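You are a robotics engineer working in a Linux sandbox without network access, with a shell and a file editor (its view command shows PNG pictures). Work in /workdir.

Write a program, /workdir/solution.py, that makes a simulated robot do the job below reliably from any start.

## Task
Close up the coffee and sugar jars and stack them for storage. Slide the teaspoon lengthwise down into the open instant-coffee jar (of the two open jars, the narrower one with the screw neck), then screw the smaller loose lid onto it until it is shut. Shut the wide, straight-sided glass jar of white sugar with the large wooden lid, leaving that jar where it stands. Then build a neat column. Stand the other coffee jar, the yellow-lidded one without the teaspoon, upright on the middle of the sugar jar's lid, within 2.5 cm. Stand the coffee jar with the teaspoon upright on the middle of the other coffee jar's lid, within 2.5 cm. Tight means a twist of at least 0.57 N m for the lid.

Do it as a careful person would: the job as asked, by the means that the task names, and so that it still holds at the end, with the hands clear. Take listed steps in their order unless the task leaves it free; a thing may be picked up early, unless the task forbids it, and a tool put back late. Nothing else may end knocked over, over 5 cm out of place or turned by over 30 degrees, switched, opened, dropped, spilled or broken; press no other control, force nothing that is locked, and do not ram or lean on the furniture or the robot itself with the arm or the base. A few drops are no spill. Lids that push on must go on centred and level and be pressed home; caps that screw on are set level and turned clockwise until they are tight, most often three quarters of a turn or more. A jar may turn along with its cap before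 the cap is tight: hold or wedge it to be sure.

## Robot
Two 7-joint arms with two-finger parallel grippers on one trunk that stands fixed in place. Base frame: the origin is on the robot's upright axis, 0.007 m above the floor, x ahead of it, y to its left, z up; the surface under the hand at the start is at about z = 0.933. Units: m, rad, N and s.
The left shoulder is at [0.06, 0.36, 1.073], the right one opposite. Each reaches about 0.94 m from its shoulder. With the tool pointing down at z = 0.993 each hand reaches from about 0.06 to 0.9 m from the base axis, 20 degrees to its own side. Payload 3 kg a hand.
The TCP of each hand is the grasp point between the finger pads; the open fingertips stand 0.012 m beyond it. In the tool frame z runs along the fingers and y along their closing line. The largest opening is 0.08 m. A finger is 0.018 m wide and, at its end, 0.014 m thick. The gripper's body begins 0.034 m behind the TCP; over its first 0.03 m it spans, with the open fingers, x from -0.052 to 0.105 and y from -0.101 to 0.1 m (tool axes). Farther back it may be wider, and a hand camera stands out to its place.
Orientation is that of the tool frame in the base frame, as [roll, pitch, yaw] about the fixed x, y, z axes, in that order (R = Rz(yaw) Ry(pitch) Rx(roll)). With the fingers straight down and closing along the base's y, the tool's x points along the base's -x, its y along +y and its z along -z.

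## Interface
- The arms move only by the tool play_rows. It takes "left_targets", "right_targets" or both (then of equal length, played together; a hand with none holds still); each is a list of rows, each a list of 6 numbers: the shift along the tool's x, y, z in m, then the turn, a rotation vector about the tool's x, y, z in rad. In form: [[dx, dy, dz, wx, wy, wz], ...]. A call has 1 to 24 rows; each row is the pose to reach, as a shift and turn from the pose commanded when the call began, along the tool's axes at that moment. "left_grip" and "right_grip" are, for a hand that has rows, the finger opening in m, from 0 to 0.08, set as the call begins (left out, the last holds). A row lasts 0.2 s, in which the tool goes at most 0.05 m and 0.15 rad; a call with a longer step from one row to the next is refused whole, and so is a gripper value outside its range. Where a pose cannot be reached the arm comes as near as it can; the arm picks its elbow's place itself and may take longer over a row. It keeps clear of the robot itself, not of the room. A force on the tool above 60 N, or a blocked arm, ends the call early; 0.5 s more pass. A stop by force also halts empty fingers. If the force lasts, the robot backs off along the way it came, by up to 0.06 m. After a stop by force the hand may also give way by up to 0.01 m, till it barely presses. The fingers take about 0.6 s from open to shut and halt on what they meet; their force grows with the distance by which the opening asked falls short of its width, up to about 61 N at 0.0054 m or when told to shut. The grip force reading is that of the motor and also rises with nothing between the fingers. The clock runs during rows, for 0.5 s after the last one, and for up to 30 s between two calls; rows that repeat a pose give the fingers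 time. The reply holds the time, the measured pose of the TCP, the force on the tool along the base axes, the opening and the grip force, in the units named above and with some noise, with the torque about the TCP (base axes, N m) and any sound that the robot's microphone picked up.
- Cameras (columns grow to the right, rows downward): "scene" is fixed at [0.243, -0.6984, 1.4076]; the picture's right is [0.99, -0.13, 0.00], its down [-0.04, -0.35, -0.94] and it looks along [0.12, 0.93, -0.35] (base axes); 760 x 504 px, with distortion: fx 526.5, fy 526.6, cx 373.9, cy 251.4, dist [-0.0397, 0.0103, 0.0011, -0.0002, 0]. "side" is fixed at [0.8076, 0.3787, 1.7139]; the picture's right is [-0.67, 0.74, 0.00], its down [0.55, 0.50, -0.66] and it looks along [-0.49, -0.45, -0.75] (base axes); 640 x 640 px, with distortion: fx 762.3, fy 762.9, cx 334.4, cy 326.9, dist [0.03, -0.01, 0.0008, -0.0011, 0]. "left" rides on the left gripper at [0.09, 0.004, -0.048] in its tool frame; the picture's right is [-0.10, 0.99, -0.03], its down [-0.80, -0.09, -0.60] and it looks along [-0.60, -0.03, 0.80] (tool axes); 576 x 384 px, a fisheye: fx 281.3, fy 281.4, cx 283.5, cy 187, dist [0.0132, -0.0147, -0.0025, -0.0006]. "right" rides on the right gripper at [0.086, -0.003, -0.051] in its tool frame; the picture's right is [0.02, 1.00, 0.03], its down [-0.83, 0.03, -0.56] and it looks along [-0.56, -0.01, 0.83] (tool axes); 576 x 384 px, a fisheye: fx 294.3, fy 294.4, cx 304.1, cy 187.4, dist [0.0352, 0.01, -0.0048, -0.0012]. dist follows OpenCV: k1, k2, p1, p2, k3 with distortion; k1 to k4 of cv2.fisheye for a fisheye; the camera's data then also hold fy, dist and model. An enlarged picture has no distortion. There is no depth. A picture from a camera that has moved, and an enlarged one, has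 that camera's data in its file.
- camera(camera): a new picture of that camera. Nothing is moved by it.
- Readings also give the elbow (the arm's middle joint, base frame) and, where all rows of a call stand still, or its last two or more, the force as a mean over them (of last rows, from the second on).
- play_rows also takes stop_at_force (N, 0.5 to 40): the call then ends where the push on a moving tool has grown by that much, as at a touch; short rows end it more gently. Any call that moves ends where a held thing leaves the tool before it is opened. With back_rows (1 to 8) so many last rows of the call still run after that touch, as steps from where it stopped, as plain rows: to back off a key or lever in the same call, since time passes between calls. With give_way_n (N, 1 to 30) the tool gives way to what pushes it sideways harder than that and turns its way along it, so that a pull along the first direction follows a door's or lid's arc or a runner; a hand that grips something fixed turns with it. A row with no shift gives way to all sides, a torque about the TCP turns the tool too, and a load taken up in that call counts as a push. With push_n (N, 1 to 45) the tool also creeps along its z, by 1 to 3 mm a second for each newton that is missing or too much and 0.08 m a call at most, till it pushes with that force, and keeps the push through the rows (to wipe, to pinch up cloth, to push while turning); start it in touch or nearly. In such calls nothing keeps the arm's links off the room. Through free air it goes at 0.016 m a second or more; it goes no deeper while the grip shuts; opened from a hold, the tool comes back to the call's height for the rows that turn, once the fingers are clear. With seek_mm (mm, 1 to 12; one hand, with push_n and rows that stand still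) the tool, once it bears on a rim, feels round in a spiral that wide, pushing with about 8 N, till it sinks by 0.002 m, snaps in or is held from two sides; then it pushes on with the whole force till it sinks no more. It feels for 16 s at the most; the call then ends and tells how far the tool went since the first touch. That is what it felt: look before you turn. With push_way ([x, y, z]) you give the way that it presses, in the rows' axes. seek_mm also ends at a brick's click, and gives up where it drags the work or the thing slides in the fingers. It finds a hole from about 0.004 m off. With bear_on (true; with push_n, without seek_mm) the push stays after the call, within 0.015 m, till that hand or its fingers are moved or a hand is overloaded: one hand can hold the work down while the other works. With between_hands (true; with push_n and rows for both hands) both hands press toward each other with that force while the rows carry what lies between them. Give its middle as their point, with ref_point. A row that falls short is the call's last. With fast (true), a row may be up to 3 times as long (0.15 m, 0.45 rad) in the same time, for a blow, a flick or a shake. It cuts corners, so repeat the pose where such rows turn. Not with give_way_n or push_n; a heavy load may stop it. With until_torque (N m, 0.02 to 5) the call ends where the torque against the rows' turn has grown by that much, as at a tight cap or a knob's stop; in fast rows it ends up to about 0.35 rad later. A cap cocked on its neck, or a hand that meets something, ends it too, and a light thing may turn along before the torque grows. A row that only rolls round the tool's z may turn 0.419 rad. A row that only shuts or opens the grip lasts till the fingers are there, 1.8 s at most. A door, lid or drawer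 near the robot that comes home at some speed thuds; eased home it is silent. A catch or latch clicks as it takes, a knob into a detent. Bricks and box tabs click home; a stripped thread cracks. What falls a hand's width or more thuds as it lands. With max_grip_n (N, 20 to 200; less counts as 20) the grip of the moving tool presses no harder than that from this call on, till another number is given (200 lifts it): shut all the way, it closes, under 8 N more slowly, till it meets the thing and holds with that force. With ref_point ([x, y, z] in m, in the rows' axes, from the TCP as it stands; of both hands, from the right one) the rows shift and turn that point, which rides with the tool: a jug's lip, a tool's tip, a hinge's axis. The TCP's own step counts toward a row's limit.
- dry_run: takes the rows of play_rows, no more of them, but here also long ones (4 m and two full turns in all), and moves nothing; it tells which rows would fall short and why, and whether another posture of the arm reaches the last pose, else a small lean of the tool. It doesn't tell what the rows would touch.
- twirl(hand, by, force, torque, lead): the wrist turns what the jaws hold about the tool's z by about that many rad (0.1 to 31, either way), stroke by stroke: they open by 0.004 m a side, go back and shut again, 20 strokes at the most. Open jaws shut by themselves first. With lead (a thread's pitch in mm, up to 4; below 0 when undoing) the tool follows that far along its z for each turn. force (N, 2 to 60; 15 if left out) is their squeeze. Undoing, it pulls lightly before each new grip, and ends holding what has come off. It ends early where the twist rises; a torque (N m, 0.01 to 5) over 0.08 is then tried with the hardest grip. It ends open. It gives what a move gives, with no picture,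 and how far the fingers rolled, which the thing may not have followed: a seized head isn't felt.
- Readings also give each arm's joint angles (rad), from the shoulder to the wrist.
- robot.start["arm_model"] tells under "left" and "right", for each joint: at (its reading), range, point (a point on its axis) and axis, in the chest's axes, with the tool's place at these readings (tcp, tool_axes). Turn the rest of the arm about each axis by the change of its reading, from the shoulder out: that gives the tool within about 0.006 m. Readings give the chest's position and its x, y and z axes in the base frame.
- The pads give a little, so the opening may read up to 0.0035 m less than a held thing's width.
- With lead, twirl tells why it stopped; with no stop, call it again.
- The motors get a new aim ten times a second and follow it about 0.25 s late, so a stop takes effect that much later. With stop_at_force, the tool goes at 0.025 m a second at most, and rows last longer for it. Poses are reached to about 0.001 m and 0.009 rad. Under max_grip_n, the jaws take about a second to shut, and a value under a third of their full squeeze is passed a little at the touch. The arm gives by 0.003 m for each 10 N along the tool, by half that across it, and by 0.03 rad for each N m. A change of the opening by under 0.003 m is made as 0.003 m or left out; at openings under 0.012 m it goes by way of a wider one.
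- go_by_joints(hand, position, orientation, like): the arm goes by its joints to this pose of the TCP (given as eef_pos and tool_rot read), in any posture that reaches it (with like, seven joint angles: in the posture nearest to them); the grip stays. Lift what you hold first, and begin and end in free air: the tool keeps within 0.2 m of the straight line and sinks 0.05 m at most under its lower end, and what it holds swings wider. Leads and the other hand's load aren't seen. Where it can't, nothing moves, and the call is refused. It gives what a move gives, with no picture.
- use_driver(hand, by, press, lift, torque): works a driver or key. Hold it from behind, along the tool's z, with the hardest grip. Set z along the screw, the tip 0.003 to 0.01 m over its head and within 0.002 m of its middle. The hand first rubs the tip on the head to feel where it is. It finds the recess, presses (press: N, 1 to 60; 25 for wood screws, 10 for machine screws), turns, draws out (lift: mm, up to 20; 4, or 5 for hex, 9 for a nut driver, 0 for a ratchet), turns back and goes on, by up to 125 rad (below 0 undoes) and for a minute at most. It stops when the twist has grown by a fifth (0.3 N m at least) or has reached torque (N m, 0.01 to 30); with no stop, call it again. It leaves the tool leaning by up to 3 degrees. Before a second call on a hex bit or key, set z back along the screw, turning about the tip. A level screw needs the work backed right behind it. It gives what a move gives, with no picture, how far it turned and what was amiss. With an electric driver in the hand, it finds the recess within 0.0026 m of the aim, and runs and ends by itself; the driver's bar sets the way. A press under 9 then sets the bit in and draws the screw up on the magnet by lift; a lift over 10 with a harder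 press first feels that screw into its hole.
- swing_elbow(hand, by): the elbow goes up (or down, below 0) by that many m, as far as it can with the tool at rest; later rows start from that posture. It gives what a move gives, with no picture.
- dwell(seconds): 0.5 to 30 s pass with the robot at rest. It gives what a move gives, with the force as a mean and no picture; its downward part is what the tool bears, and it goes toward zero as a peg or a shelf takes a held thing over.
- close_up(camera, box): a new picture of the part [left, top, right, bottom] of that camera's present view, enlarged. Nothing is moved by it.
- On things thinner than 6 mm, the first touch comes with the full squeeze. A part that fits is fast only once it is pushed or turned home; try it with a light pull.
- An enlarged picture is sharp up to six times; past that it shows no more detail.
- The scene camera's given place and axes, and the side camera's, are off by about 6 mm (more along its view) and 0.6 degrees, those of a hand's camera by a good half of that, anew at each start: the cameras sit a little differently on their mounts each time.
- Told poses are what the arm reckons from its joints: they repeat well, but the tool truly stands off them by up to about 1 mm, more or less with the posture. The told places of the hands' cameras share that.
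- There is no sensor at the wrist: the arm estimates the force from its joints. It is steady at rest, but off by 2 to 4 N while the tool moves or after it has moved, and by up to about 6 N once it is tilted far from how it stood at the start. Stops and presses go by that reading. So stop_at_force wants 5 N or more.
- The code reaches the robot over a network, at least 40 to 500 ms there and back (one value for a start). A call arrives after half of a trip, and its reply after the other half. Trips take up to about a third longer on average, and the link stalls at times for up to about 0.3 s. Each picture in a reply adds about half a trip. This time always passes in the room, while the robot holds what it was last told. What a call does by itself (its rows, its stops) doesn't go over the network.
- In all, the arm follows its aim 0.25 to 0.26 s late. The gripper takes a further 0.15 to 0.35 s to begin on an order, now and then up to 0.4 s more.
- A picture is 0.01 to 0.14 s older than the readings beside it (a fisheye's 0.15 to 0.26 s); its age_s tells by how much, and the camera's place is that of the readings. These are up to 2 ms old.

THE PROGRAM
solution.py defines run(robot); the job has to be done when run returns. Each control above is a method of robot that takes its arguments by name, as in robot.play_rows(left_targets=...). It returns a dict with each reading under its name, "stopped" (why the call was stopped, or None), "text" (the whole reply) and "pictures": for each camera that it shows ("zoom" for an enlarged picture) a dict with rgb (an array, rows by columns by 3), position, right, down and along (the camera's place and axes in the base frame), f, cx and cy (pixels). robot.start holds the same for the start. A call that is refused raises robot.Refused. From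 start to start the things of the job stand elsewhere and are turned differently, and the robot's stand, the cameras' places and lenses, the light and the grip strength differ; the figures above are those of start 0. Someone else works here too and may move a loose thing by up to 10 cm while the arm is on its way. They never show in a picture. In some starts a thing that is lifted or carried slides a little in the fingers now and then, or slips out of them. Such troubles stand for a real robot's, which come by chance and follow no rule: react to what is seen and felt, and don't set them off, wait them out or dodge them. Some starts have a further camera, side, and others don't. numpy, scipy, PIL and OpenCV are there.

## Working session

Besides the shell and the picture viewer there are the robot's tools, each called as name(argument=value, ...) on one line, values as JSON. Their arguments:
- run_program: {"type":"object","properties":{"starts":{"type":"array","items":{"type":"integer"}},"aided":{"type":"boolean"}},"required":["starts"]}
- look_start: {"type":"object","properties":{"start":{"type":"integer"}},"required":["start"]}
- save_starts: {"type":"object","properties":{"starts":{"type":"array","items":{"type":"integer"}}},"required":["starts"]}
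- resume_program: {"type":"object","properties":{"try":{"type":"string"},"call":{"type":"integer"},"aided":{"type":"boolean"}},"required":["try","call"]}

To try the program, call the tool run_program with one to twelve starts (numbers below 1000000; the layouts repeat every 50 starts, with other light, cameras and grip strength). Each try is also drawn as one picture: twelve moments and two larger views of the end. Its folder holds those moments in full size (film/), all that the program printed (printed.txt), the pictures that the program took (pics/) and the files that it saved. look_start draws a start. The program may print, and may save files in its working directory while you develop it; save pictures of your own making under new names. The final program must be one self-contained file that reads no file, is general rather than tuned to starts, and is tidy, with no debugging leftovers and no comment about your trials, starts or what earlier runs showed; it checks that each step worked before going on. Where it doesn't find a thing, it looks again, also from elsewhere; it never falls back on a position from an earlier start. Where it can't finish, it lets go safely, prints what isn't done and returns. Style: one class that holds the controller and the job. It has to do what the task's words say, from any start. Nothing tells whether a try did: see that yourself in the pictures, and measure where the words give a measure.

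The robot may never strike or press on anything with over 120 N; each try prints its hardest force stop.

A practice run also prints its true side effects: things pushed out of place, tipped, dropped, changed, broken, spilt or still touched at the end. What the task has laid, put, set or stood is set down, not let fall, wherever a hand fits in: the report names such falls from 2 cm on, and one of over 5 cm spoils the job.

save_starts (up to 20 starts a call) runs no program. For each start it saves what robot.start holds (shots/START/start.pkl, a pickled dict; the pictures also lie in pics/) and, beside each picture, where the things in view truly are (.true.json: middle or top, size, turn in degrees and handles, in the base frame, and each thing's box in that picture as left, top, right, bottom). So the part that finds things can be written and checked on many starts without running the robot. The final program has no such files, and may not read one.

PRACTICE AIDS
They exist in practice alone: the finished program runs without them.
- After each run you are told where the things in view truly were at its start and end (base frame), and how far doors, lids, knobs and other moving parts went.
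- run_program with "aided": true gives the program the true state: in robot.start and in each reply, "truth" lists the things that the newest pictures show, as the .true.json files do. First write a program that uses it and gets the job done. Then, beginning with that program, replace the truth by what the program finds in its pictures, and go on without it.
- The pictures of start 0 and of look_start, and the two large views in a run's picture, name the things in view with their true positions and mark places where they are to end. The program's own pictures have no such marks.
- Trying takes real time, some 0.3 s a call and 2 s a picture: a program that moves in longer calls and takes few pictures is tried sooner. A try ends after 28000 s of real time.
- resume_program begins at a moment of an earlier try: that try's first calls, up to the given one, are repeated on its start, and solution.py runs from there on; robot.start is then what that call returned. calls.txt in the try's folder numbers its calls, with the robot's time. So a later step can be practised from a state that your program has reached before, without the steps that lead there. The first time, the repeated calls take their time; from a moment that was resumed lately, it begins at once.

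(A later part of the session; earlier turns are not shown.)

View /workdir/view/bare.png

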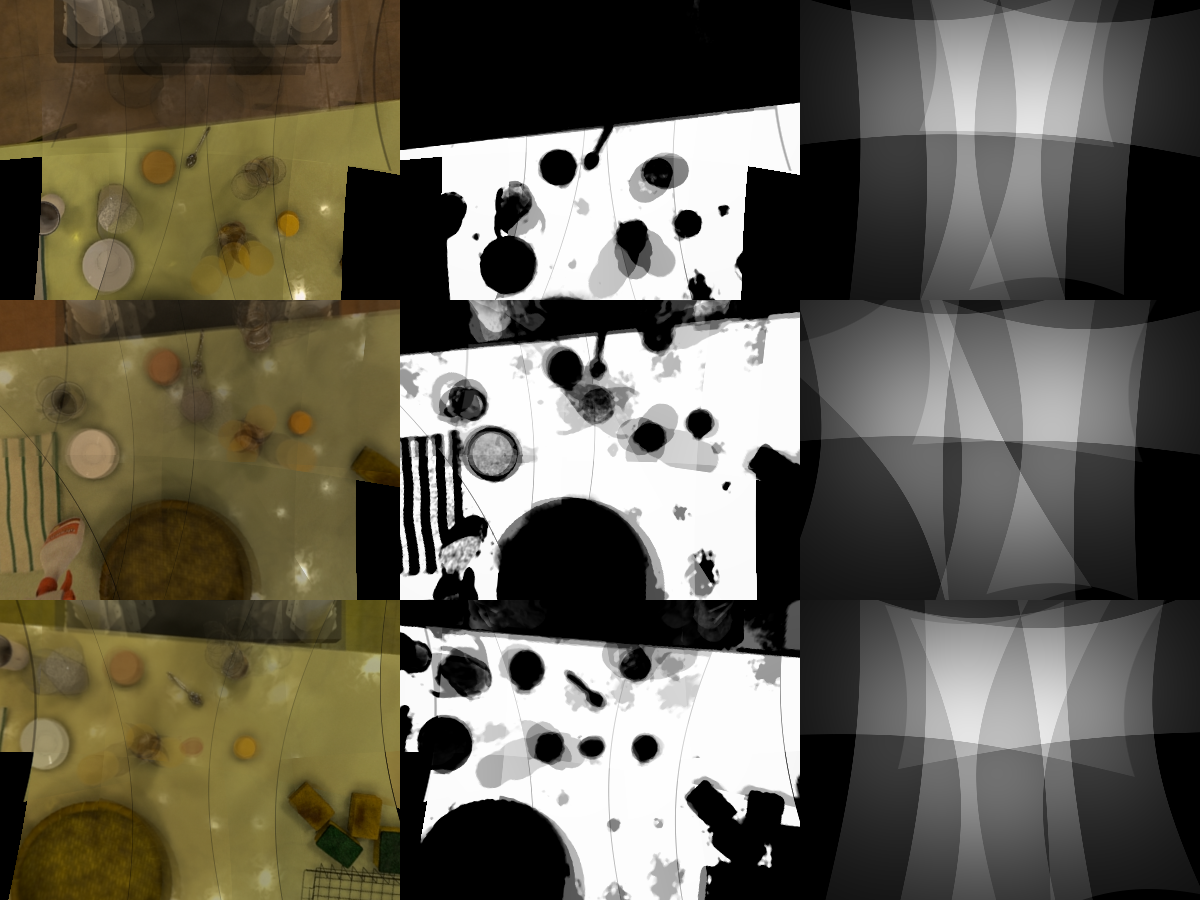

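```bash
cd /workdir && wc -l src/*.py dev/*.py dev/*.sh && cat src/a_head.py src/b_arm.py
```

```text
   130 src/a_head.py
   104 src/b_arm.py
   163 src/c_vision.py
   284 src/d_motion.py
   162 src/e_look.py
   423 src/f_job.py
     4 src/g_run.py
    27 dev/aided.py
    56 dev/base.py
     7 dev/data.py
     6 dev/env.py
    71 dev/fake.py
    15 dev/kin.py
    22 dev/layouts.py
    72 dev/log.py
    19 dev/meas.py
    19 dev/montage.py
    20 dev/p1.py
    25 dev/p2.py
    36 dev/p3.py
    43 dev/p4.py
    58 dev/p5.py
    72 dev/p6.py
    12 dev/pics.py
    34 dev/plan1.py
    15 dev/r1.py
    15 dev/r2.py
    11 dev/r3.py
    10 dev/r4.py
    23 dev/r5.py
    14 dev/r6.py
     5 dev/r7.py
    31 dev/seeing.py
     5 dev/show.py
    23 dev/stress.py
    25 dev/stress2.py
    15 dev/t_coarse.py
    16 dev/t_fine.py
    60 dev/t_job.py
    13 dev/v_cues.py
    23 dev/v_spoon.py
    34 dev/why.py
     5 dev/mk.sh
  2227 total
"""Put the teaspoon into the open coffee jar, close both open jars and stack the three jars.

A tool pose is (x, y, z, heading, tilt). The closing line of the fingers is always level;
heading is the compass direction of the hand's camera side, and a positive tilt leans the
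fingers that way (camera side up).
"""
import contextlib
import itertools
from functools import partial

import cv2
import numpy as np
from scipy.spatial.transform import Rotation

HANDS = ("left", "right")
OTHER = {"left": "right", "right": "left"}
SIDE = {"left": 1.0, "right": -1.0}
OPEN = 0.08
TIP_AHEAD, TIP_HALF_WIDTH = 0.012, 0.009
TABLE_GUESS = 0.94
CLEAR = 0.23  # least height over the table at which an empty hand moves about
WRIST_BEHIND, WRIST_ASIDE, EASY_REACH = 0.207, 0.088, 0.69
SHOULDER_LIMIT = 1.25
HOPELESS = 100.0  # cost of a move that cannot be made

# Nominal (radius, height) of the round things: the open coffee jar, its loose cap, the full
# coffee jar, the sugar jar and its wooden lid.
SIZES = {"jar": (0.04, 0.163), "cap": (0.0328, 0.026), "full": (0.04, 0.166),
         "sugar": (0.05, 0.164), "wood": (0.05, 0.025)}
NAMES = {"wood": "wooden lid", "cap": "screw cap", "full": "full coffee jar", "sugar": "sugar jar",
         "jar": "open coffee jar", "spoon": "teaspoon"}
# Where each estimated quantity begins in the covariance: camera mounts, table height, things.
SLOT = {"left": 0, "right": 6, "table": 12, **{name: 13 + 3 * i for i, name in enumerate(NAMES)}}
# The part of each that shows a clear outline: radius, lower and upper height.
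OUTLINES = {"jar": (0.0295, 0.162, 0.162), "cap": (0.0327, 0.0, 0.025), "full": (0.0327, 0.14, 0.165),
            "sugar": (0.05, 0.163, 0.163), "wood": (0.05, 0.011, 0.0235)}
# The teaspoon from the handle's end to the bowl's tip: place along it, half width, height when lying.
SPOON = np.array([(-70, 1.5, 2), (-66, 4.7, 2), (-15, 3.2, 7), (20, 2.1, 9), (23.5, 3, 9), (27, 8, 9), (33, 12, 10),
                  (44, 14.3, 11), (54, 13, 12), (63, 9.3, 13), (70, 3, 14)]) / 1000
SPOON_LENGTH = 0.14
# Least scores of a thing's likeness in the survey, and of its outline.
LIKE_ENOUGH = {"wood": 0.15, "cap": 0.2, "full": 0.2, "sugar": 0.15, "jar": 0.04, "spoon": 0.15}
PLAIN_ENOUGH = {"wood": 0.35, "cap": 0.4, "full": 0.42, "sugar": 0.18, "jar": 0.33, "spoon": 0.25}
LOADS = {"spoon": 0.11, "jar": 0.12, "full": 0.12}  # extra height that a held thing needs
CAP_HOLD = 0.012  # depth of the TCP under a cap's top: held higher up, a cap can catch on a pad
WAIST_BELOW = 0.086  # from there down to the waist of the shut jar
PITCH, STROKE, TIGHT = 0.004, 3.8, 0.9
LID_GAP, LID_SQUEEZE = 0.05, 0.008

MAP_STEP = 0.003
MAP = np.dstack(np.meshgrid(np.arange(0.1, 1.0, MAP_STEP), np.arange(-0.6, 0.6, MAP_STEP), indexing="ij"))
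TABLE_MIDDLE = (np.abs(MAP - [0.62, 0.05]) < [0.2, 0.4]).all(-1)
AROUND = MAP_STEP * (np.arange(-32, 33)[:, None] + 1j * np.arange(-32, 33))  # offsets on the map, as x + iy
# Where the survey looks down from: x, y and the heading that is preferred there.
VIEWPOINTS = ((0.38, 0.22, np.pi), (0.52, 0.26, np.pi / 2), (0.62, 0.08, np.pi / 2),
              (0.62, -0.1, -np.pi / 2), (0.52, -0.3, -np.pi / 2), (0.38, -0.18, np.pi))

HEADINGS, FINE_HEADINGS = (np.radians(np.arange(0, 360, step)) for step in (30, 12))
MEETING_PLACES = ((0.45, 0.0), (0.42, 0.12), (0.42, -0.12))
LID_TILTS = np.radians([(-18, -18), (-28, -28), (-10, -28), (-28, -10), (45, 45), (45, -28), (-28, 45)])
# Grips on the spoon: turn of the camera side from the bowl, tilt and price.
SPOON_GRIPS = ((0, 0, 0), (0, -0.26, 0.1), (0, -0.5, 0.6), (0, 0.26, 0.8),
               (np.pi, 0.3, 1.0), (np.pi, 0.52, 0.5), (np.pi, 0.76, 1.0))

# The hand and wrist as balls (x, y, z, radius) in the tool frame.
HAND_BALLS = np.array(
    [(0, y, -0.056, 0.025) for y in np.linspace(-0.081, 0.081, 7)]
    + [(0, y, -0.083, 0.031) for y in np.linspace(-0.074, 0.074, 5)]
    + [(-0.040, 0, -0.063, 0.023), (0.092, 0, -0.065, 0.022), (0.050, 0, -0.085, 0.014),
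       (0, 0.07, -0.118, 0.030), (0, -0.07, -0.118, 0.030), (0, 0, -0.13, 0.048),
       (0, 0, -0.17, 0.048), (0, 0, -0.21, 0.052), (0, 0, -0.25, 0.046)])
MAST = (0.0, 0.0, 0.09, 2.0)
FINGERS, WRIST, LINKS = 4, 21, 25  # where fingers, hand and wrist end among an arm's balls


class Trouble(Exception):
    """A step did not work out."""


class Blocked(Trouble):
    """The arms have no clear way to do a move."""


def wrap(angle):
    return (angle + np.pi) % (2 * np.pi) - np.pi


def compass(angle):
    return np.stack([np.cos(angle), np.sin(angle)], -1)


def axes_of(pose):
    """Tool axes (as matrix columns) of one pose or many."""
    pose = np.asarray(pose, float)
    c, s = np.cos(pose[..., 3]), np.sin(pose[..., 3])
    ct, st = np.cos(pose[..., 4]), np.sin(pose[..., 4])
    return np.stack([np.stack([ct * c, ct * s, st], -1), np.stack([s, -c, 0 * c], -1),
                     np.stack([st * c, st * s, -ct], -1)], -1)


def roll_pitch_yaw(axes):
    """Fixed-axis angles of a frame, sound also where its x axis is upright."""
    yaw = np.arctan2(axes[1, 0], axes[0, 0])
    rest = Rotation.from_euler("z", -yaw).as_matrix() @ axes
    return [float(np.arctan2(-rest[1, 2], rest[1, 1])), float(np.arctan2(-rest[2, 0], rest[0, 0])), float(yaw)]


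def pose_at(point, heading, tilt, in_tool=(0, 0, 0)):
    """The pose that brings the tool-frame point in_tool to the given point."""
    pose = np.array([*point, heading, tilt], float)
    pose[:3] -= axes_of(pose) @ np.asarray(in_tool, float)
    return pose


def at_height(pose, z):
    return np.array([pose[0], pose[1], z, pose[3], pose[4]])


def raised(pose, dz):
    return at_height(pose, pose[2] + dz)


def stage(paths, key):
    return {hand: path[key] for hand, path in paths.items()}


def backed(pose, distance):
    """The pose drawn back along its own fingers."""
    return pose_at(pose[:3], pose[3], pose[4], (0, 0, distance))


# ---------------------------------------------------------------- arm model

def arm_from(model, chest):
    axes = np.array(model["axis"], float)
    axes /= np.linalg.norm(axes, axis=1, keepdims=True)
    return {"at": np.array(model["at"]), "range": np.array(model["range"]), "axes": axes,
            "skew": np.array([np.cross(np.eye(3), axis) for axis in axes]),
            "points": np.array(model["point"]) + chest, "tcp": np.array(model["tcp"]) + chest,
            "tool": Rotation.from_matrix(np.array(model["tool_axes"]).T).as_matrix()}


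def forward(arm, q):
    """TCP, tool axes, joint points and joint axes for each row of joint angles."""
    turn, shift = np.broadcast_to(np.eye(3), (len(q), 3, 3)), np.zeros((len(q), 3))
    points, axes = [], []
    for angle, point, axis, skew in zip((q - arm["at"]).T, arm["points"], arm["axes"], arm["skew"]):
        points.append(turn @ point + shift)
        axes.append(turn @ axis)
        angle = angle[:, None, None]
        turn = turn @ (np.eye(3) + np.sin(angle) * skew + (1 - np.cos(angle)) * (skew @ skew))
        shift = points[-1] - turn @ point
    return turn @ arm["tcp"] + shift, turn @ arm["tool"], np.stack(points, 1), np.stack(axes, 1)


def inverse(arm, q, poses, rounds, relax=0.0):
    """Least-change joint angles for the poses, and the error that is left."""
    want = axes_of(poses)
    low, high = arm["range"].T
    for left in range(rounds, -1, -1):
        tcp, tool, points, axes = forward(arm, q)
        error = np.hstack([poses[:, :3] - tcp, 0.5 * np.cross(tool, want, axis=1).sum(2)])
        if not left:
            return q, np.linalg.norm(error * [1, 1, 1, 0.2, 0.2, 0.2], axis=1)
        jac_t = np.concatenate([np.cross(axes, tcp[:, None] - points), axes], 2)
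        jac = jac_t.transpose(0, 2, 1)
        ease = -relax * ((2 * q - low - high) / (high - low))[..., None] ** 7
        step = (ease + jac_t @ np.linalg.solve(jac @ jac_t + 1e-4 * np.eye(6),
                                               error[..., None] - jac @ ease))[..., 0]
        step /= np.maximum(1, np.abs(step).max(1, keepdims=True) / 0.4)
        q = np.clip(q + step, low, high)


def first_posture(arm, poses, swivel):
    """Elbow-up joint angles for the poses, with the elbow swung sideways by about swivel."""
    hand = np.sign(arm["axes"][0, 2])
    wrist = poses[:, :3] - 0.2 * axes_of(poses)[:, :, 2] - arm["points"][0]
    bearing = np.arctan2(wrist[:, 1], wrist[:, 0])
    q = np.tile([0, -0.1, 0, 1.7, 0, 1.6, 0], (len(poses), 1))
    q[:, 0], q[:, 2] = hand * bearing - swivel, swivel
    middle = arm["range"][6].mean()
    q[:, 6] = middle + wrap(hand * (bearing + np.pi - poses[:, 3]) - middle)
    q, _ = inverse(arm, np.clip(q, *arm["range"].T), poses, 14, relax=0.5)
    return inverse(arm, q, poses, 2)


def on_the_way(start, end, lift, share):
    """The posture at that share of the way from start to end, the shoulder lifting in between."""
    return start + share * (end - start) - lift * np.minimum(1, 2 - np.abs(4 * share - 2)) * np.eye(7)[1]


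def arm_balls(arm, q, gap):
    """Centres and radii of balls that cover fingers (the first four), hand and arm."""
    tcp, tool, points, axes = forward(arm, q)
    fingers = [(0, s * (gap / 2 + out), z, r) for s in (1, -1)
               for out, z, r in ((0.006, 0.002, 0.011), (0.014, -0.022, 0.014))]
    local = np.vstack([fingers, HAND_BALLS])
    shoulder, upper, elbow, wrist = points[:, 0], points[:, 2], points[:, 3], points[:, 4]
    fore = axes[:, 4] * np.sign(np.sum(axes[:, 4] * (wrist - elbow), 1, keepdims=True))
    links = [(shoulder + f * (upper - shoulder), 0.075) for f in (0.5, 0.8)]
    links += [(elbow, 0.10), (wrist, 0.06)]
    links += [(wrist - d * fore, 0.065) for d in (0.2, 0.27, 0.33)]
    links += [(wrist - d * fore + s * axes[:, 5], 0.055) for d in (0, 0.1) for s in (-0.06, 0.06)]
    centres = tcp[:, None] + local[:, :3] @ tool.transpose(0, 2, 1)
    return (np.concatenate([centres, np.stack([c for c, _ in links], 1)], 1),
            np.r_[local[:, 3], [r for _, r in links]])


def strain(arm, q):
    """How awkward postures are: near a joint's end, stretched, or with the shoulder's bulge toward the table."""
    spare = np.minimum(q - arm["range"][:, 0], np.r_[SHOULDER_LIMIT, arm["range"][1:, 1]] - q).min(1)
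    return (np.maximum(0, 1 - spare / 0.35) ** 2 * 6 + HOPELESS * ((spare < 0.02) | (q[:, 3] < 0.62))
            + np.maximum(0, (0.95 - q[:, 3]) / 0.35) ** 2 * 3)


def post_clearance(centres, radii, posts):
    """Least distance of each set of balls from upright cylinders (x, y, radius, top)."""
    least = np.full(len(centres), 1.0)
    for x, y, radius, top in posts:
        out = np.maximum(np.hypot(centres[..., 0] - x, centres[..., 1] - y) - radius, 0)
        least = np.minimum(least, (np.hypot(out, np.maximum(centres[..., 2] - top, 0)) - radii).min(1))
    return least


def ball_clearance(centres, radii, others, other_radii):
    """Least distance between each set of balls and another set."""
    apart = np.linalg.norm(centres[:, :, None] - others[:, None], axis=-1)
    return (apart - radii[:, None] - other_radii).min((1, 2))


def crowding(clearance, comfortable=0.04):
    """The cost of passing something at that distance."""
    return 10 * np.maximum(0, 1 - clearance / comfortable) ** 2 + HOPELESS * (clearance < 0.004)
```

```bash
cd /workdir && cat src/c_vision.py
```

```text
# ---------------------------------------------------------------- pictures

def view_from(picture, shift=np.zeros(3), turn=np.zeros(3)):
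    """A picture with its camera's corrected pose and its tones: brightness, redness, yellowness."""
    red, green, blue = np.moveaxis(np.log(picture["rgb"].astype(np.float32) + 8), -1, 0)
    axes = np.array([picture["right"], picture["down"], picture["along"]]).T
    return dict(picture, eye=picture["position"] + shift, axes=Rotation.from_rotvec(turn).as_matrix() @ axes,
                tones=np.dstack([(red + green) / 2, red - green, green - blue]))


def project(view, points):
    x, y, z = np.moveaxis((points - view["eye"]) @ view["axes"], -1, 0)
    scale = 1 / np.maximum(z, 1e-3)
    if view.get("model") == "fisheye":
        out = np.hypot(x, y) + 1e-9
        angle = np.minimum(np.arctan2(out, z), 1.4)
        scale = angle * np.polyval([*view["dist"][::-1], 1], angle ** 2) / out
    return np.stack([view["f"] * x * scale + view["cx"], view.get("fy", view["f"]) * y * scale + view["cy"]], -1)


def sample(view, image, points, outside=0.0):
    """What an image of that view shows at a two-dimensional array of points."""
    return cv2.remap(image, project(view, points).astype(np.float32), None, cv2.INTER_LINEAR,
                     borderValue=(outside,) * 4)


def plan_view(view, image, height, outside=0.0):
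    """The image laid out on the map, for things at that height."""
    return sample(view, image, np.dstack([MAP, np.full(MAP.shape[:2], height)]), outside)


def blur(image, sigma):
    return cv2.GaussianBlur(image, (0, 0), sigma)


def ramp(values, zero, one):
    return np.clip((values - zero) / (one - zero), 0, 1).astype(np.float32)


def cues_of(view, table):
    """For each kind of surface, how much each pixel looks like it."""
    tones, sharp = blur(view["tones"], 1.0), blur(view["tones"][..., 0], 0.6)
    rough = cv2.medianBlur(blur(np.abs(sharp - blur(sharp, 1.5)), 1.0), 5)
    middle = plan_view(view, np.dstack([tones, rough]), table, np.nan)[TABLE_MIDDLE]
    usual = np.median(middle[middle[:, 3] <= np.nanmedian(middle[:, 3])], axis=0)
    bright, red, yellow, rough = np.moveaxis(np.dstack([tones, rough]) - usual, -1, 0)
    darker = cv2.morphologyEx(sharp, cv2.MORPH_BLACKHAT, np.ones((5, 5)))
    return {"table": (ramp(np.abs(red), 0.09, 0.05) * ramp(np.abs(yellow), 0.35, 0.2) * ramp(bright, -0.7, -0.45)
                      * ramp(rough, 0.014, 0.006)),
            "yellow": ramp(yellow, 0.3, 0.6) * ramp(red, 0, 0.06) * ramp(bright, -0.5, -0.2),
            "wood": ramp(red, 0.04, 0.1) * ramp(yellow, 1.0, 0.7) * ramp(bright, -0.7, -0.4),
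            "grains": (ramp(rough, 0.002, 0.008) * ramp(yellow, 0.1, -0.03) * ramp(bright, -0.8, -0.5)
                       * ramp(blur(ramp(darker, 0.08, 0.3), 3), 0.3, 0.12)),
            "lines": blur(ramp(darker, 0.04, 0.2), 0.8)}


def coverage(view, height):
    """How well a view shows each place of the map: steeply, and above the fingers in the picture."""
    free = np.zeros(view["rgb"].shape[:2], np.float32)
    free[:int(0.68 * len(free))] = 1
    drop = view["eye"][2] - height
    return plan_view(view, free, height) * drop ** 2 / (drop ** 2 + ((MAP - view["eye"][:2]) ** 2).sum(-1))


def vote(views, maps, height, caution):
    """The mean of the views' maps by their coverage; caution counts against places that few of them show."""
    weights = np.array([coverage(view, height) for view in views])
    return ((weights * maps).sum(0) / (weights.sum(0) + caution)).astype(np.float32)


def patch_mean(layer, patch, factor=1):
    """At each place of the map, the mean of a layer over a patch of its surroundings."""
    return cv2.filter2D(layer, -1, factor * patch / patch.sum())


def ring(inner, outer):
    return (np.abs(AROUND) >= inner) & (np.abs(AROUND) <= outer)


def roundness(view, height, inner, outer):
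    """How far the edges between two radii run in circles around each place of the map."""
    along_x, along_y = np.gradient(plan_view(view, blur(view["tones"][..., 0], 1.0), height))
    doubled = (along_x + 1j * along_y) ** 2 / (along_x ** 2 + along_y ** 2 + 0.015 ** 2)
    return np.maximum(0, patch_mean(doubled.real, ring(inner, outer), np.cos(2 * np.angle(AROUND)))
                      + patch_mean(doubled.imag, ring(inner, outer), np.sin(2 * np.angle(AROUND))))


def likeness(view, cues, look, foot):
    """A map of how well a round thing with that look, standing at that height, fits a view."""
    def share(cue, height, inner, outer):
        return np.abs(patch_mean(plan_view(view, cues[cue], foot + height), ring(inner, outer)))

    if look == "cap":
        return share("yellow", 0.015, 0, 0.028) * share("table", 0.015, 0.045, 0.06)
    if look == "full":
        return (share("yellow", 0.155, 0, 0.03) ** 2 * (1 - share("yellow", 0.155, 0.045, 0.06)) ** 2
                * (1 - share("table", 0.03, 0, 0.04)) ** 2)
    if look == "wood":
        return share("wood", 0.02, 0, 0.045) ** 2 * share("table", 0.02, 0.06, 0.075)
    if look == "sugar":
        return share("grains", 0.113, 0, 0.04) * roundness(view, foot + 0.113, 0.041, 0.055) ** 0.5
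    return (share("lines", 0.16, 0.025, 0.033) * roundness(view, foot + 0.16, 0.025, 0.034) ** 0.5
            * (1 - share("table", 0.03, 0, 0.035)))


def spoon_likeness(bare):
    """Maps of how well the teaspoon fits what is not bare table, and of the way its bowl then points."""
    yaws, maps = np.radians(np.arange(0, 360, 8)), []
    for yaw in yaws:
        along, across = (part(AROUND * np.exp(-1j * yaw)) for part in (np.real, np.imag))
        out = np.hypot(np.maximum(0, np.abs(across) - np.interp(along, *SPOON.T[:2])),
                       np.maximum(0, np.abs(along) - SPOON_LENGTH / 2))
        handle, bowl = (1 - patch_mean(bare, (out < 0.001) & part) for part in (along < 0.02, along > 0.02))
        left, right = (patch_mean(bare, (np.abs(out - 0.017) < 0.005) & part) for part in (across > 0, across < 0))
        maps.append(handle * bowl * left * right)
    return np.max(maps, axis=0), yaws[np.argmax(maps, axis=0)]


def round_outlines(look, foot, eye, changes):
    """The outline of a round thing's top part as seen from eye, for rows of changes in x, y and radius."""
    radius, low, high = OUTLINES[look]
    ways, aside = compass(np.linspace(0, 2 * np.pi, 120, endpoint=False)), eye[:2] - foot[:2]
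    facing = np.clip(0.5 + (ways @ aside - radius) / (0.25 * np.linalg.norm(aside) + 1e-9), 0, 1)
    flat = changes[:, None, :2] + (radius + changes[:, None, 2:]) * ways
    return foot + np.dstack([flat, np.tile(high + facing * (low - high), (len(changes), 1))])


def spoon_outlines(middle, yaw, changes):
    """The outline of the lying teaspoon, for rows of changes in x, y and the swing of its ends."""
    along = SPOON_LENGTH / 2 * np.sin(np.linspace(-1.2, 1.2, 60)) / np.sin(1.2)
    half, height = (np.interp(along, SPOON[:, 0], column) for column in SPOON.T[1:])
    flat = (np.r_[along + 1j * half, (along - 1j * half)[::-1]] * np.exp(1j * (yaw + changes[:, 2:] / along[-1]))
            + changes[:, :1] + 1j * changes[:, 1:2])
    return middle + np.dstack([flat.real, flat.imag, np.tile(np.r_[height, height[::-1]], (len(changes), 1))])


def edge_scores(view, outlines, width):
    """How plainly each outline follows an edge of that width in pixels, from about 0 to 1."""
    tones = blur(view["tones"], 0.7 * width) * np.float32([1, 3, 1])
    pixels = project(view, outlines)
    along = np.roll(pixels, 1, axis=1) - np.roll(pixels, -1, axis=1)
    along *= width / (np.linalg.norm(along, axis=2, keepdims=True) + 1e-9)

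    def change(way):
        ends = [cv2.remap(tones, (pixels + sign * way).astype(np.float32), None, cv2.INTER_LINEAR,
                          borderValue=(np.nan,) * 4) for sign in (1, -1)]
        return np.linalg.norm(ends[0] - ends[1], axis=2)

    across, lengthwise = change(along[..., ::-1] * [1, -1]), change(along)
    return np.nan_to_num((across - lengthwise) / (across + lengthwise + 0.1)).mean(1)


def fit_outline(view, outlines, reach):
    """The change, within reach, that lays an outline on the edges in a view, and how well it then fits."""
    best = np.zeros(3)
    pixel = np.linalg.norm(outlines(best[None]).mean((0, 1)) - view["eye"]) / view["f"]
    for step, counts in ((0.002, np.round(np.array(reach) / 0.002)), (0.0007, (3, 3, 2)), (0.0002, (3, 3, 2))):
        trials = best + step * np.array(list(itertools.product(*(np.arange(-n, n + 1) for n in counts))))
        scores = edge_scores(view, outlines(trials), max(1.2, max(step, 0.0004) / pixel))
        best = trials[scores.argmax()]
    return best, scores.max()
```

```bash
cd /workdir && cat src/d_motion.py
```

```text
class Job:
    """The controller and the job."""

    def __init__(self, robot):
        self.robot = robot
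        self.now = dict(robot.start)
        chest = np.array(self.now["chest position"])
        self.arms = {hand: arm_from(self.now["arm_model"][hand], chest) for hand in HANDS}
        self.fixed_cameras = np.array([picture["position"] for name, picture
                                       in self.now["pictures"].items() if name not in HANDS])
        self.aim = {hand: np.array([0, 0, 0, np.pi, 0]) for hand in HANDS}
        self.aim_axes = {}
        for hand in HANDS:
            self.take_measured_aim(hand)
        self.lenses = {hand: self.lens_of(hand) for hand in HANDS}
        self.mount = {hand: np.zeros(6) for hand in HANDS}
        self.table = TABLE_GUESS
        self.things = {}
        self.doubt = np.diag(np.r_[np.repeat([0.003, 0.007] * 2, 3), 0.02, np.zeros(3 * len(NAMES))] ** 2)
        self.looks = {name: name for name in NAMES}
        self.not_at = []
        self.bare = np.zeros(MAP.shape[:2], np.float32)
        self.spoon_yaw = 0.0
        self.held = {}
        self.rests = {}
        self.parked = set()

    # ------------------------------------------------------------ readings and moves

    def call(self, control, **arguments):
        reply = getattr(self.robot, control)(**arguments)
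        self.now.update(reply)
        return reply

    def reading(self, hand, name):
        return np.array(self.now[f"{hand}_{name}"], float)

    def tool_axes(self, hand):
        return Rotation.from_euler("xyz", self.reading(hand, "tool_rot")).as_matrix()

    def measured(self, hand):
        axes, heading = self.tool_axes(hand), self.aim[hand][3]
        heading += wrap(np.arctan2(axes[0, 1], -axes[1, 1]) - heading)
        return np.r_[self.reading(hand, "eef_pos"), heading, np.arctan2(axes[2, 0], -axes[2, 2])]

    def take_measured_aim(self, hand):
        self.aim[hand], self.aim_axes[hand] = self.measured(hand), self.tool_axes(hand)

    def take_aim(self, hand, pose):
        self.aim[hand], self.aim_axes[hand] = np.array(pose, float), axes_of(pose)

    def move(self, goals, speed=0.15, gap=None, **options):
        """Move one hand or both on straight lines. Returns why the move was stopped, if it was."""
        lines = {hand: (self.aim[hand], np.asarray(goal) - self.aim[hand]) for hand, goal in goals.items()}
        length = max(max(np.linalg.norm(change[:3]), 0.28 * np.linalg.norm(change[3:]))
                     for _, change in lines.values())
        count = int(length / (0.2 * speed)) + 1
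        steps = np.r_[0.3, 0.7, np.ones(count - 2), 0.7, 0.3] if count > 2 else np.ones(count)
        self.parked -= set(goals)
        for shares in np.array_split(np.cumsum(steps) / steps.sum(), -(-len(steps) // 21)):
            arguments = dict(options)
            for hand, (origin, change) in lines.items():
                poses, axes = origin + shares[:, None] * change, self.aim_axes[hand]
                arguments[f"{hand}_targets"] = np.hstack([
                    (poses[:, :3] - self.aim[hand][:3]) @ axes,
                    Rotation.from_matrix(axes.T @ axes_of(poses)).as_rotvec()]).tolist()
                if gap is not None:
                    arguments[f"{hand}_grip"] = float(gap)
            reply = self.call("play_rows", **arguments)
            stopped = reply["stopped"] or ("out of reach" if "out of reach" in reply["text"] else None)
            for hand, (origin, change) in lines.items():
                if not stopped:
                    self.take_aim(hand, origin + shares[-1] * change)
                elif "row's line" in stopped:
                    way = change * [1, 1, 1, 0.01, 0.01]
                    share = (self.measured(hand) - origin) @ way / max(change @ way, 1e-12)
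                    self.take_aim(hand, origin + share * change)
                else:
                    self.take_measured_aim(hand)
            if stopped:
                return stopped
        return None

    def go(self, goals, speed=0.15, gap=None):
        """A move that is expected to arrive."""
        stopped = self.move(goals, speed, gap)
        if stopped:
            raise Trouble(f"a move ended early ({stopped})")

    def feel(self, hand):
        """The force and the torque on a hand at rest, as six numbers."""
        self.call("dwell", seconds=0.6)
        return np.r_[self.reading(hand, "contact_force"), self.reading(hand, "torque")]

    def grip(self, hand, gap, force=200):
        """Set the finger opening and return the one that results."""
        self.call("play_rows", max_grip_n=force,
                  **{f"{hand}_targets": [[0.0] * 6], f"{hand}_grip": float(min(gap, OPEN))})
        return float(self.reading(hand, "finger_gap"))

    def fly(self, hand, pose, posture):
        """Go to a pose in the given posture, by hops short enough to stay on the checked way."""
        self.parked.discard(hand)
        for longest in (1.5, 0.7, 0.3):
            start = self.reading(hand, "joint angles")
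            _, (lift,) = self.flights(hand, posture[None], self.reading(OTHER[hand], "joint angles"))
            hops = int(np.abs((posture - start) * [1.5, 1.5, 1, 1, 1, 1, 0.5]).max() / longest) + 1
            way = on_the_way(start, posture, lift, np.linspace(0, 1, max(hops, 4 * (lift > 0)) + 1)[1:, None])
            points, axes = (np.array(part) for part in forward(self.arms[hand], way)[:2])
            points[-1], axes[-1] = pose[:3], axes_of(pose)
            try:
                for q, point, tool in zip(way, points, axes):
                    stopped = self.call("go_by_joints", hand=hand, position=point.tolist(), like=q.tolist(),
                                        orientation=roll_pitch_yaw(tool))["stopped"]
                    self.take_measured_aim(hand)
                    if stopped:
                        raise Trouble(f"the {hand} arm was stopped ({stopped})")
            except self.robot.Refused:
                continue
            self.take_aim(hand, pose)
            return
        raise Trouble(f"the {hand} arm found no way to its pose")

    # ------------------------------------------------------------ planning

    def posts(self, skip=()):
        """The known things as upright cylinders (x, y, radius, top)."""
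        return [(*self.things[name][:2], radius, self.things[name][2] + height)
                for name, (radius, height) in SIZES.items()
                if name in self.things and name not in (*skip, *self.held.values())]

    def posture_cost(self, hand, q, gap, skip, beside, load=0.0, comfortable=0.04):
        """The cost of postures. The hand itself may come near the things in skip.

        beside is the other arm's posture, or None; load is how far a held thing stands out.
        """
        arm = self.arms[hand]
        centres, radii = arm_balls(arm, q, gap)
        body = [(*arm["points"][0][:2], 0.09, arm["points"][0][2] + 0.09), MAST]
        clearances = [
            post_clearance(centres[:, :FINGERS] - [0, 0, load], radii[:FINGERS], self.posts(skip)),
            post_clearance(centres[:, FINGERS:WRIST], radii[FINGERS:WRIST], self.posts(skip)),
            post_clearance(centres[:, WRIST:], radii[WRIST:], self.posts()),
            post_clearance(centres[:, :LINKS], radii[:LINKS], body),
            (centres[:, WRIST:, 2] - radii[WRIST:]).min(1) - self.table,
            ball_clearance(centres, radii, self.fixed_cameras[None], 0.07)]
        if beside is not None:
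            others, _ = arm_balls(self.arms[OTHER[hand]], beside[None], gap)
            clearances.append(ball_clearance(centres, radii, others[:, FINGERS:], radii[FINGERS:]))
        return strain(arm, q) + crowding(np.min(clearances, axis=0), comfortable)

    def flights(self, hand, postures, beside):
        """The cost of going to each posture, and how far the shoulder had best lift on the way."""
        now, load = self.reading(hand, "joint angles"), LOADS.get(self.held.get(hand), 0.0)
        best, lifts = np.full(len(postures), np.inf), np.zeros(len(postures))
        for lift in (0.0, 0.25, 0.5):
            dear = np.flatnonzero(best > 6 * lift)
            cost = 2 * lift + 0.5 * np.max([
                self.posture_cost(hand, on_the_way(now, postures[dear], lift, share), OPEN, (), beside, load, 0.07)
                for share in np.linspace(0.1, 1, 10)], axis=0)
            lifts[dear[cost < best[dear]]] = lift
            best[dear] = np.minimum(best[dear], cost)
        return best, lifts

    def rate(self, hand, paths, gap, skip, beside, from_here):
        """The cost of each path of key poses, and the postures at those poses."""
        arm, count = self.arms[hand], len(paths)
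        now = self.reading(hand, "joint angles")
        if from_here:
            q, cost = np.tile(now, (count, 1)), np.zeros(count)
        else:
            paths, swivels = np.tile(paths, (3, 1, 1)), np.repeat([0, -0.7, 0.7], count)
            q, miss = first_posture(arm, paths[:, 0], swivels)
            cost = HOPELESS * (miss > 0.002)
        postures = [q]
        for start, end in zip(paths.transpose(1, 0, 2), paths.transpose(1, 0, 2)[1:]):
            steps = int(np.abs((end - start) / [0.03, 0.03, 0.04, 0.25, 0.2]).max()) + 1
            q = q.copy()
            for share in np.linspace(0, 1, steps + 1)[1:]:
                live = cost < HOPELESS
                q[live], miss = inverse(arm, q[live], (start + share * (end - start))[live], 2)
                cost[live] = np.maximum(cost[live], self.posture_cost(hand, q[live], gap, skip, beside)
                                        + HOPELESS * (miss > 0.002))
            postures.append(q)
        if not from_here:
            live = cost < HOPELESS
            cost[live] += self.flights(hand, postures[0][live], beside)[0]
            cost += 0.25 * np.linalg.norm((postures[0] - now) * [1, 1, 1, 1, 1, 1, 0.4], axis=1)
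        cost = cost.reshape(-1, count)
        return cost.min(0), np.stack(postures, 1)[cost.argmin(0) * count + np.arange(count)]

    def aloft(self, hand, pose):
        """A pose over the given one that is clear of the jars and within easy reach."""
        lowest = self.table + CLEAR + LOADS.get(self.held.get(hand), 0.0)
        high = at_height(pose, max(pose[2], lowest + 0.07))
        fingers = axes_of(pose)[:, 2]
        for _ in range(25):
            wrist = high[:3] - WRIST_BEHIND * fingers - self.arms[hand]["points"][0]
            along = wrist @ fingers
            stretch = np.hypot(along, np.linalg.norm(wrist - along * fingers) - WRIST_ASIDE)
            if stretch < EASY_REACH or high[2] < pose[2] + 0.01:
                break
            high[:3] -= 0.01 * (np.array([0, 0, 1]) if high[2] > lowest else wrist * [1, 1, 0] / np.hypot(*wrist[:2]))
        return high

    def weigh(self, options, gap=OPEN, skip=(), from_here=()):
        """The costs of options, each a pair of {hand: key poses} and a price of its own.

        Also returns the postures to begin them in. The hands in from_here stand at their first
        pose already; the others come from aloft and go back there.
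        """
        costs = np.array([price for _, price in options], float)
        postures = [{} for _ in options]
        alone = len(options[0][0]) == 1
        for hand, other in OTHER.items():
            users = [i for i, (paths, _) in enumerate(options) if hand in paths and costs[i] < HOPELESS / 2]
            if users:
                paths = [options[i][0][hand] for i in users]
                if not from_here:
                    paths = [[self.aloft(hand, path[0]), *path, self.aloft(hand, path[-1])] for path in paths]
                beside = self.reading(other, "joint angles") if other in self.held else self.rests.get(other)
                cost, q = self.rate(hand, np.array(paths, float), gap, skip, beside if alone else None,
                                    hand in from_here)
                costs[users] += cost
                for i, posture in zip(users, q):
                    postures[i][hand] = posture
        for i in np.flatnonzero((costs < HOPELESS / 2) & (not alone)):
            (left, radii), (right, _) = (arm_balls(self.arms[hand], postures[i][hand], gap) for hand in HANDS)
            costs[i] += crowding(ball_clearance(left[:, FINGERS:], radii[FINGERS:],
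                                                right[:, FINGERS:], radii[FINGERS:]).min(), 0.03)
        return costs, postures

    def plan(self, options, purpose, gap=OPEN, skip=(), from_here=()):
        """The paths of the cheapest option, and the postures to begin them in."""
        costs, postures = self.weigh(options, gap, skip, from_here)
        best = int(costs.argmin())
        self.note(purpose, costs)
        if costs[best] >= HOPELESS / 2:
            raise Blocked(f"no clear way to {purpose}")
        return ({hand: np.array(path, float) for hand, path in options[best][0].items()},
                {hand: q[0] for hand, q in postures[best].items()})

    def begin(self, options, purpose, gap=None, skip=()):
        """Plan a move, clear an idle arm away and go to the first poses. Returns the paths."""
        self.rise()
        paths, postures = self.plan(options, purpose, gap or OPEN, skip)
        self.park(OTHER[next(iter(paths))])
        for hand, path in paths.items():
            self.fly(hand, self.aloft(hand, path[0]), postures[hand])
            if gap and hand not in self.held:
                self.grip(hand, gap)
        if any(self.aim[hand][2] > path[0][2] for hand, path in paths.items()):
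            self.go(stage(paths, 0), 0.09)
        return paths

    def rise(self):
        """Bring hands that are down among the things aloft, and away from the column."""
        goals = {hand: self.aloft(hand, self.aim[hand]) for hand in HANDS}
        goals = {hand: goal for hand, goal in goals.items() if goal[2] > self.aim[hand][2] + 0.03}
        if goals:
            self.go(goals)
        for hand, (x, y, _, top) in itertools.product(HANDS, self.posts()):
            here = self.aim[hand]
            if top > self.table + CLEAR and np.linalg.norm(here[:2] - [x, y]) < 0.17:
                ends = [np.r_[[x, y] + 0.22 * compass(way), here[2:]] for way in HEADINGS]
                options = [({hand: [here, end]}, 10 * np.linalg.norm(end[:2] - [0.25, SIDE[hand] * 0.5]))
                           for end in ends]
                self.go(stage(self.plan(options, "leave the column", from_here=(hand,))[0], 1), 0.12)

    def park(self, hand):
        """Take an empty hand out to its own side, well away from where the column grows."""
        if hand in self.parked or hand in self.held:
            return
        options = []
        for rank, (x, y) in enumerate(((0.36, 0.50), (0.30, 0.62), (0.42, 0.66), (0.22, 0.72))):
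            pose = np.array([x, SIDE[hand] * y, self.table + 0.45, np.pi + SIDE[hand] * 0.5, 0])
            near = sum(max(0, 0.36 - np.linalg.norm(pose[:2] - place[:2])) for place in self.things.values())
            options.append(({hand: [pose]}, 0.3 * rank + 30 * near))
        paths, postures = self.plan(options, "park an arm")
        self.fly(hand, paths[hand][0], postures[hand])
        self.rests[hand] = postures[hand]
        self.parked.add(hand)
```

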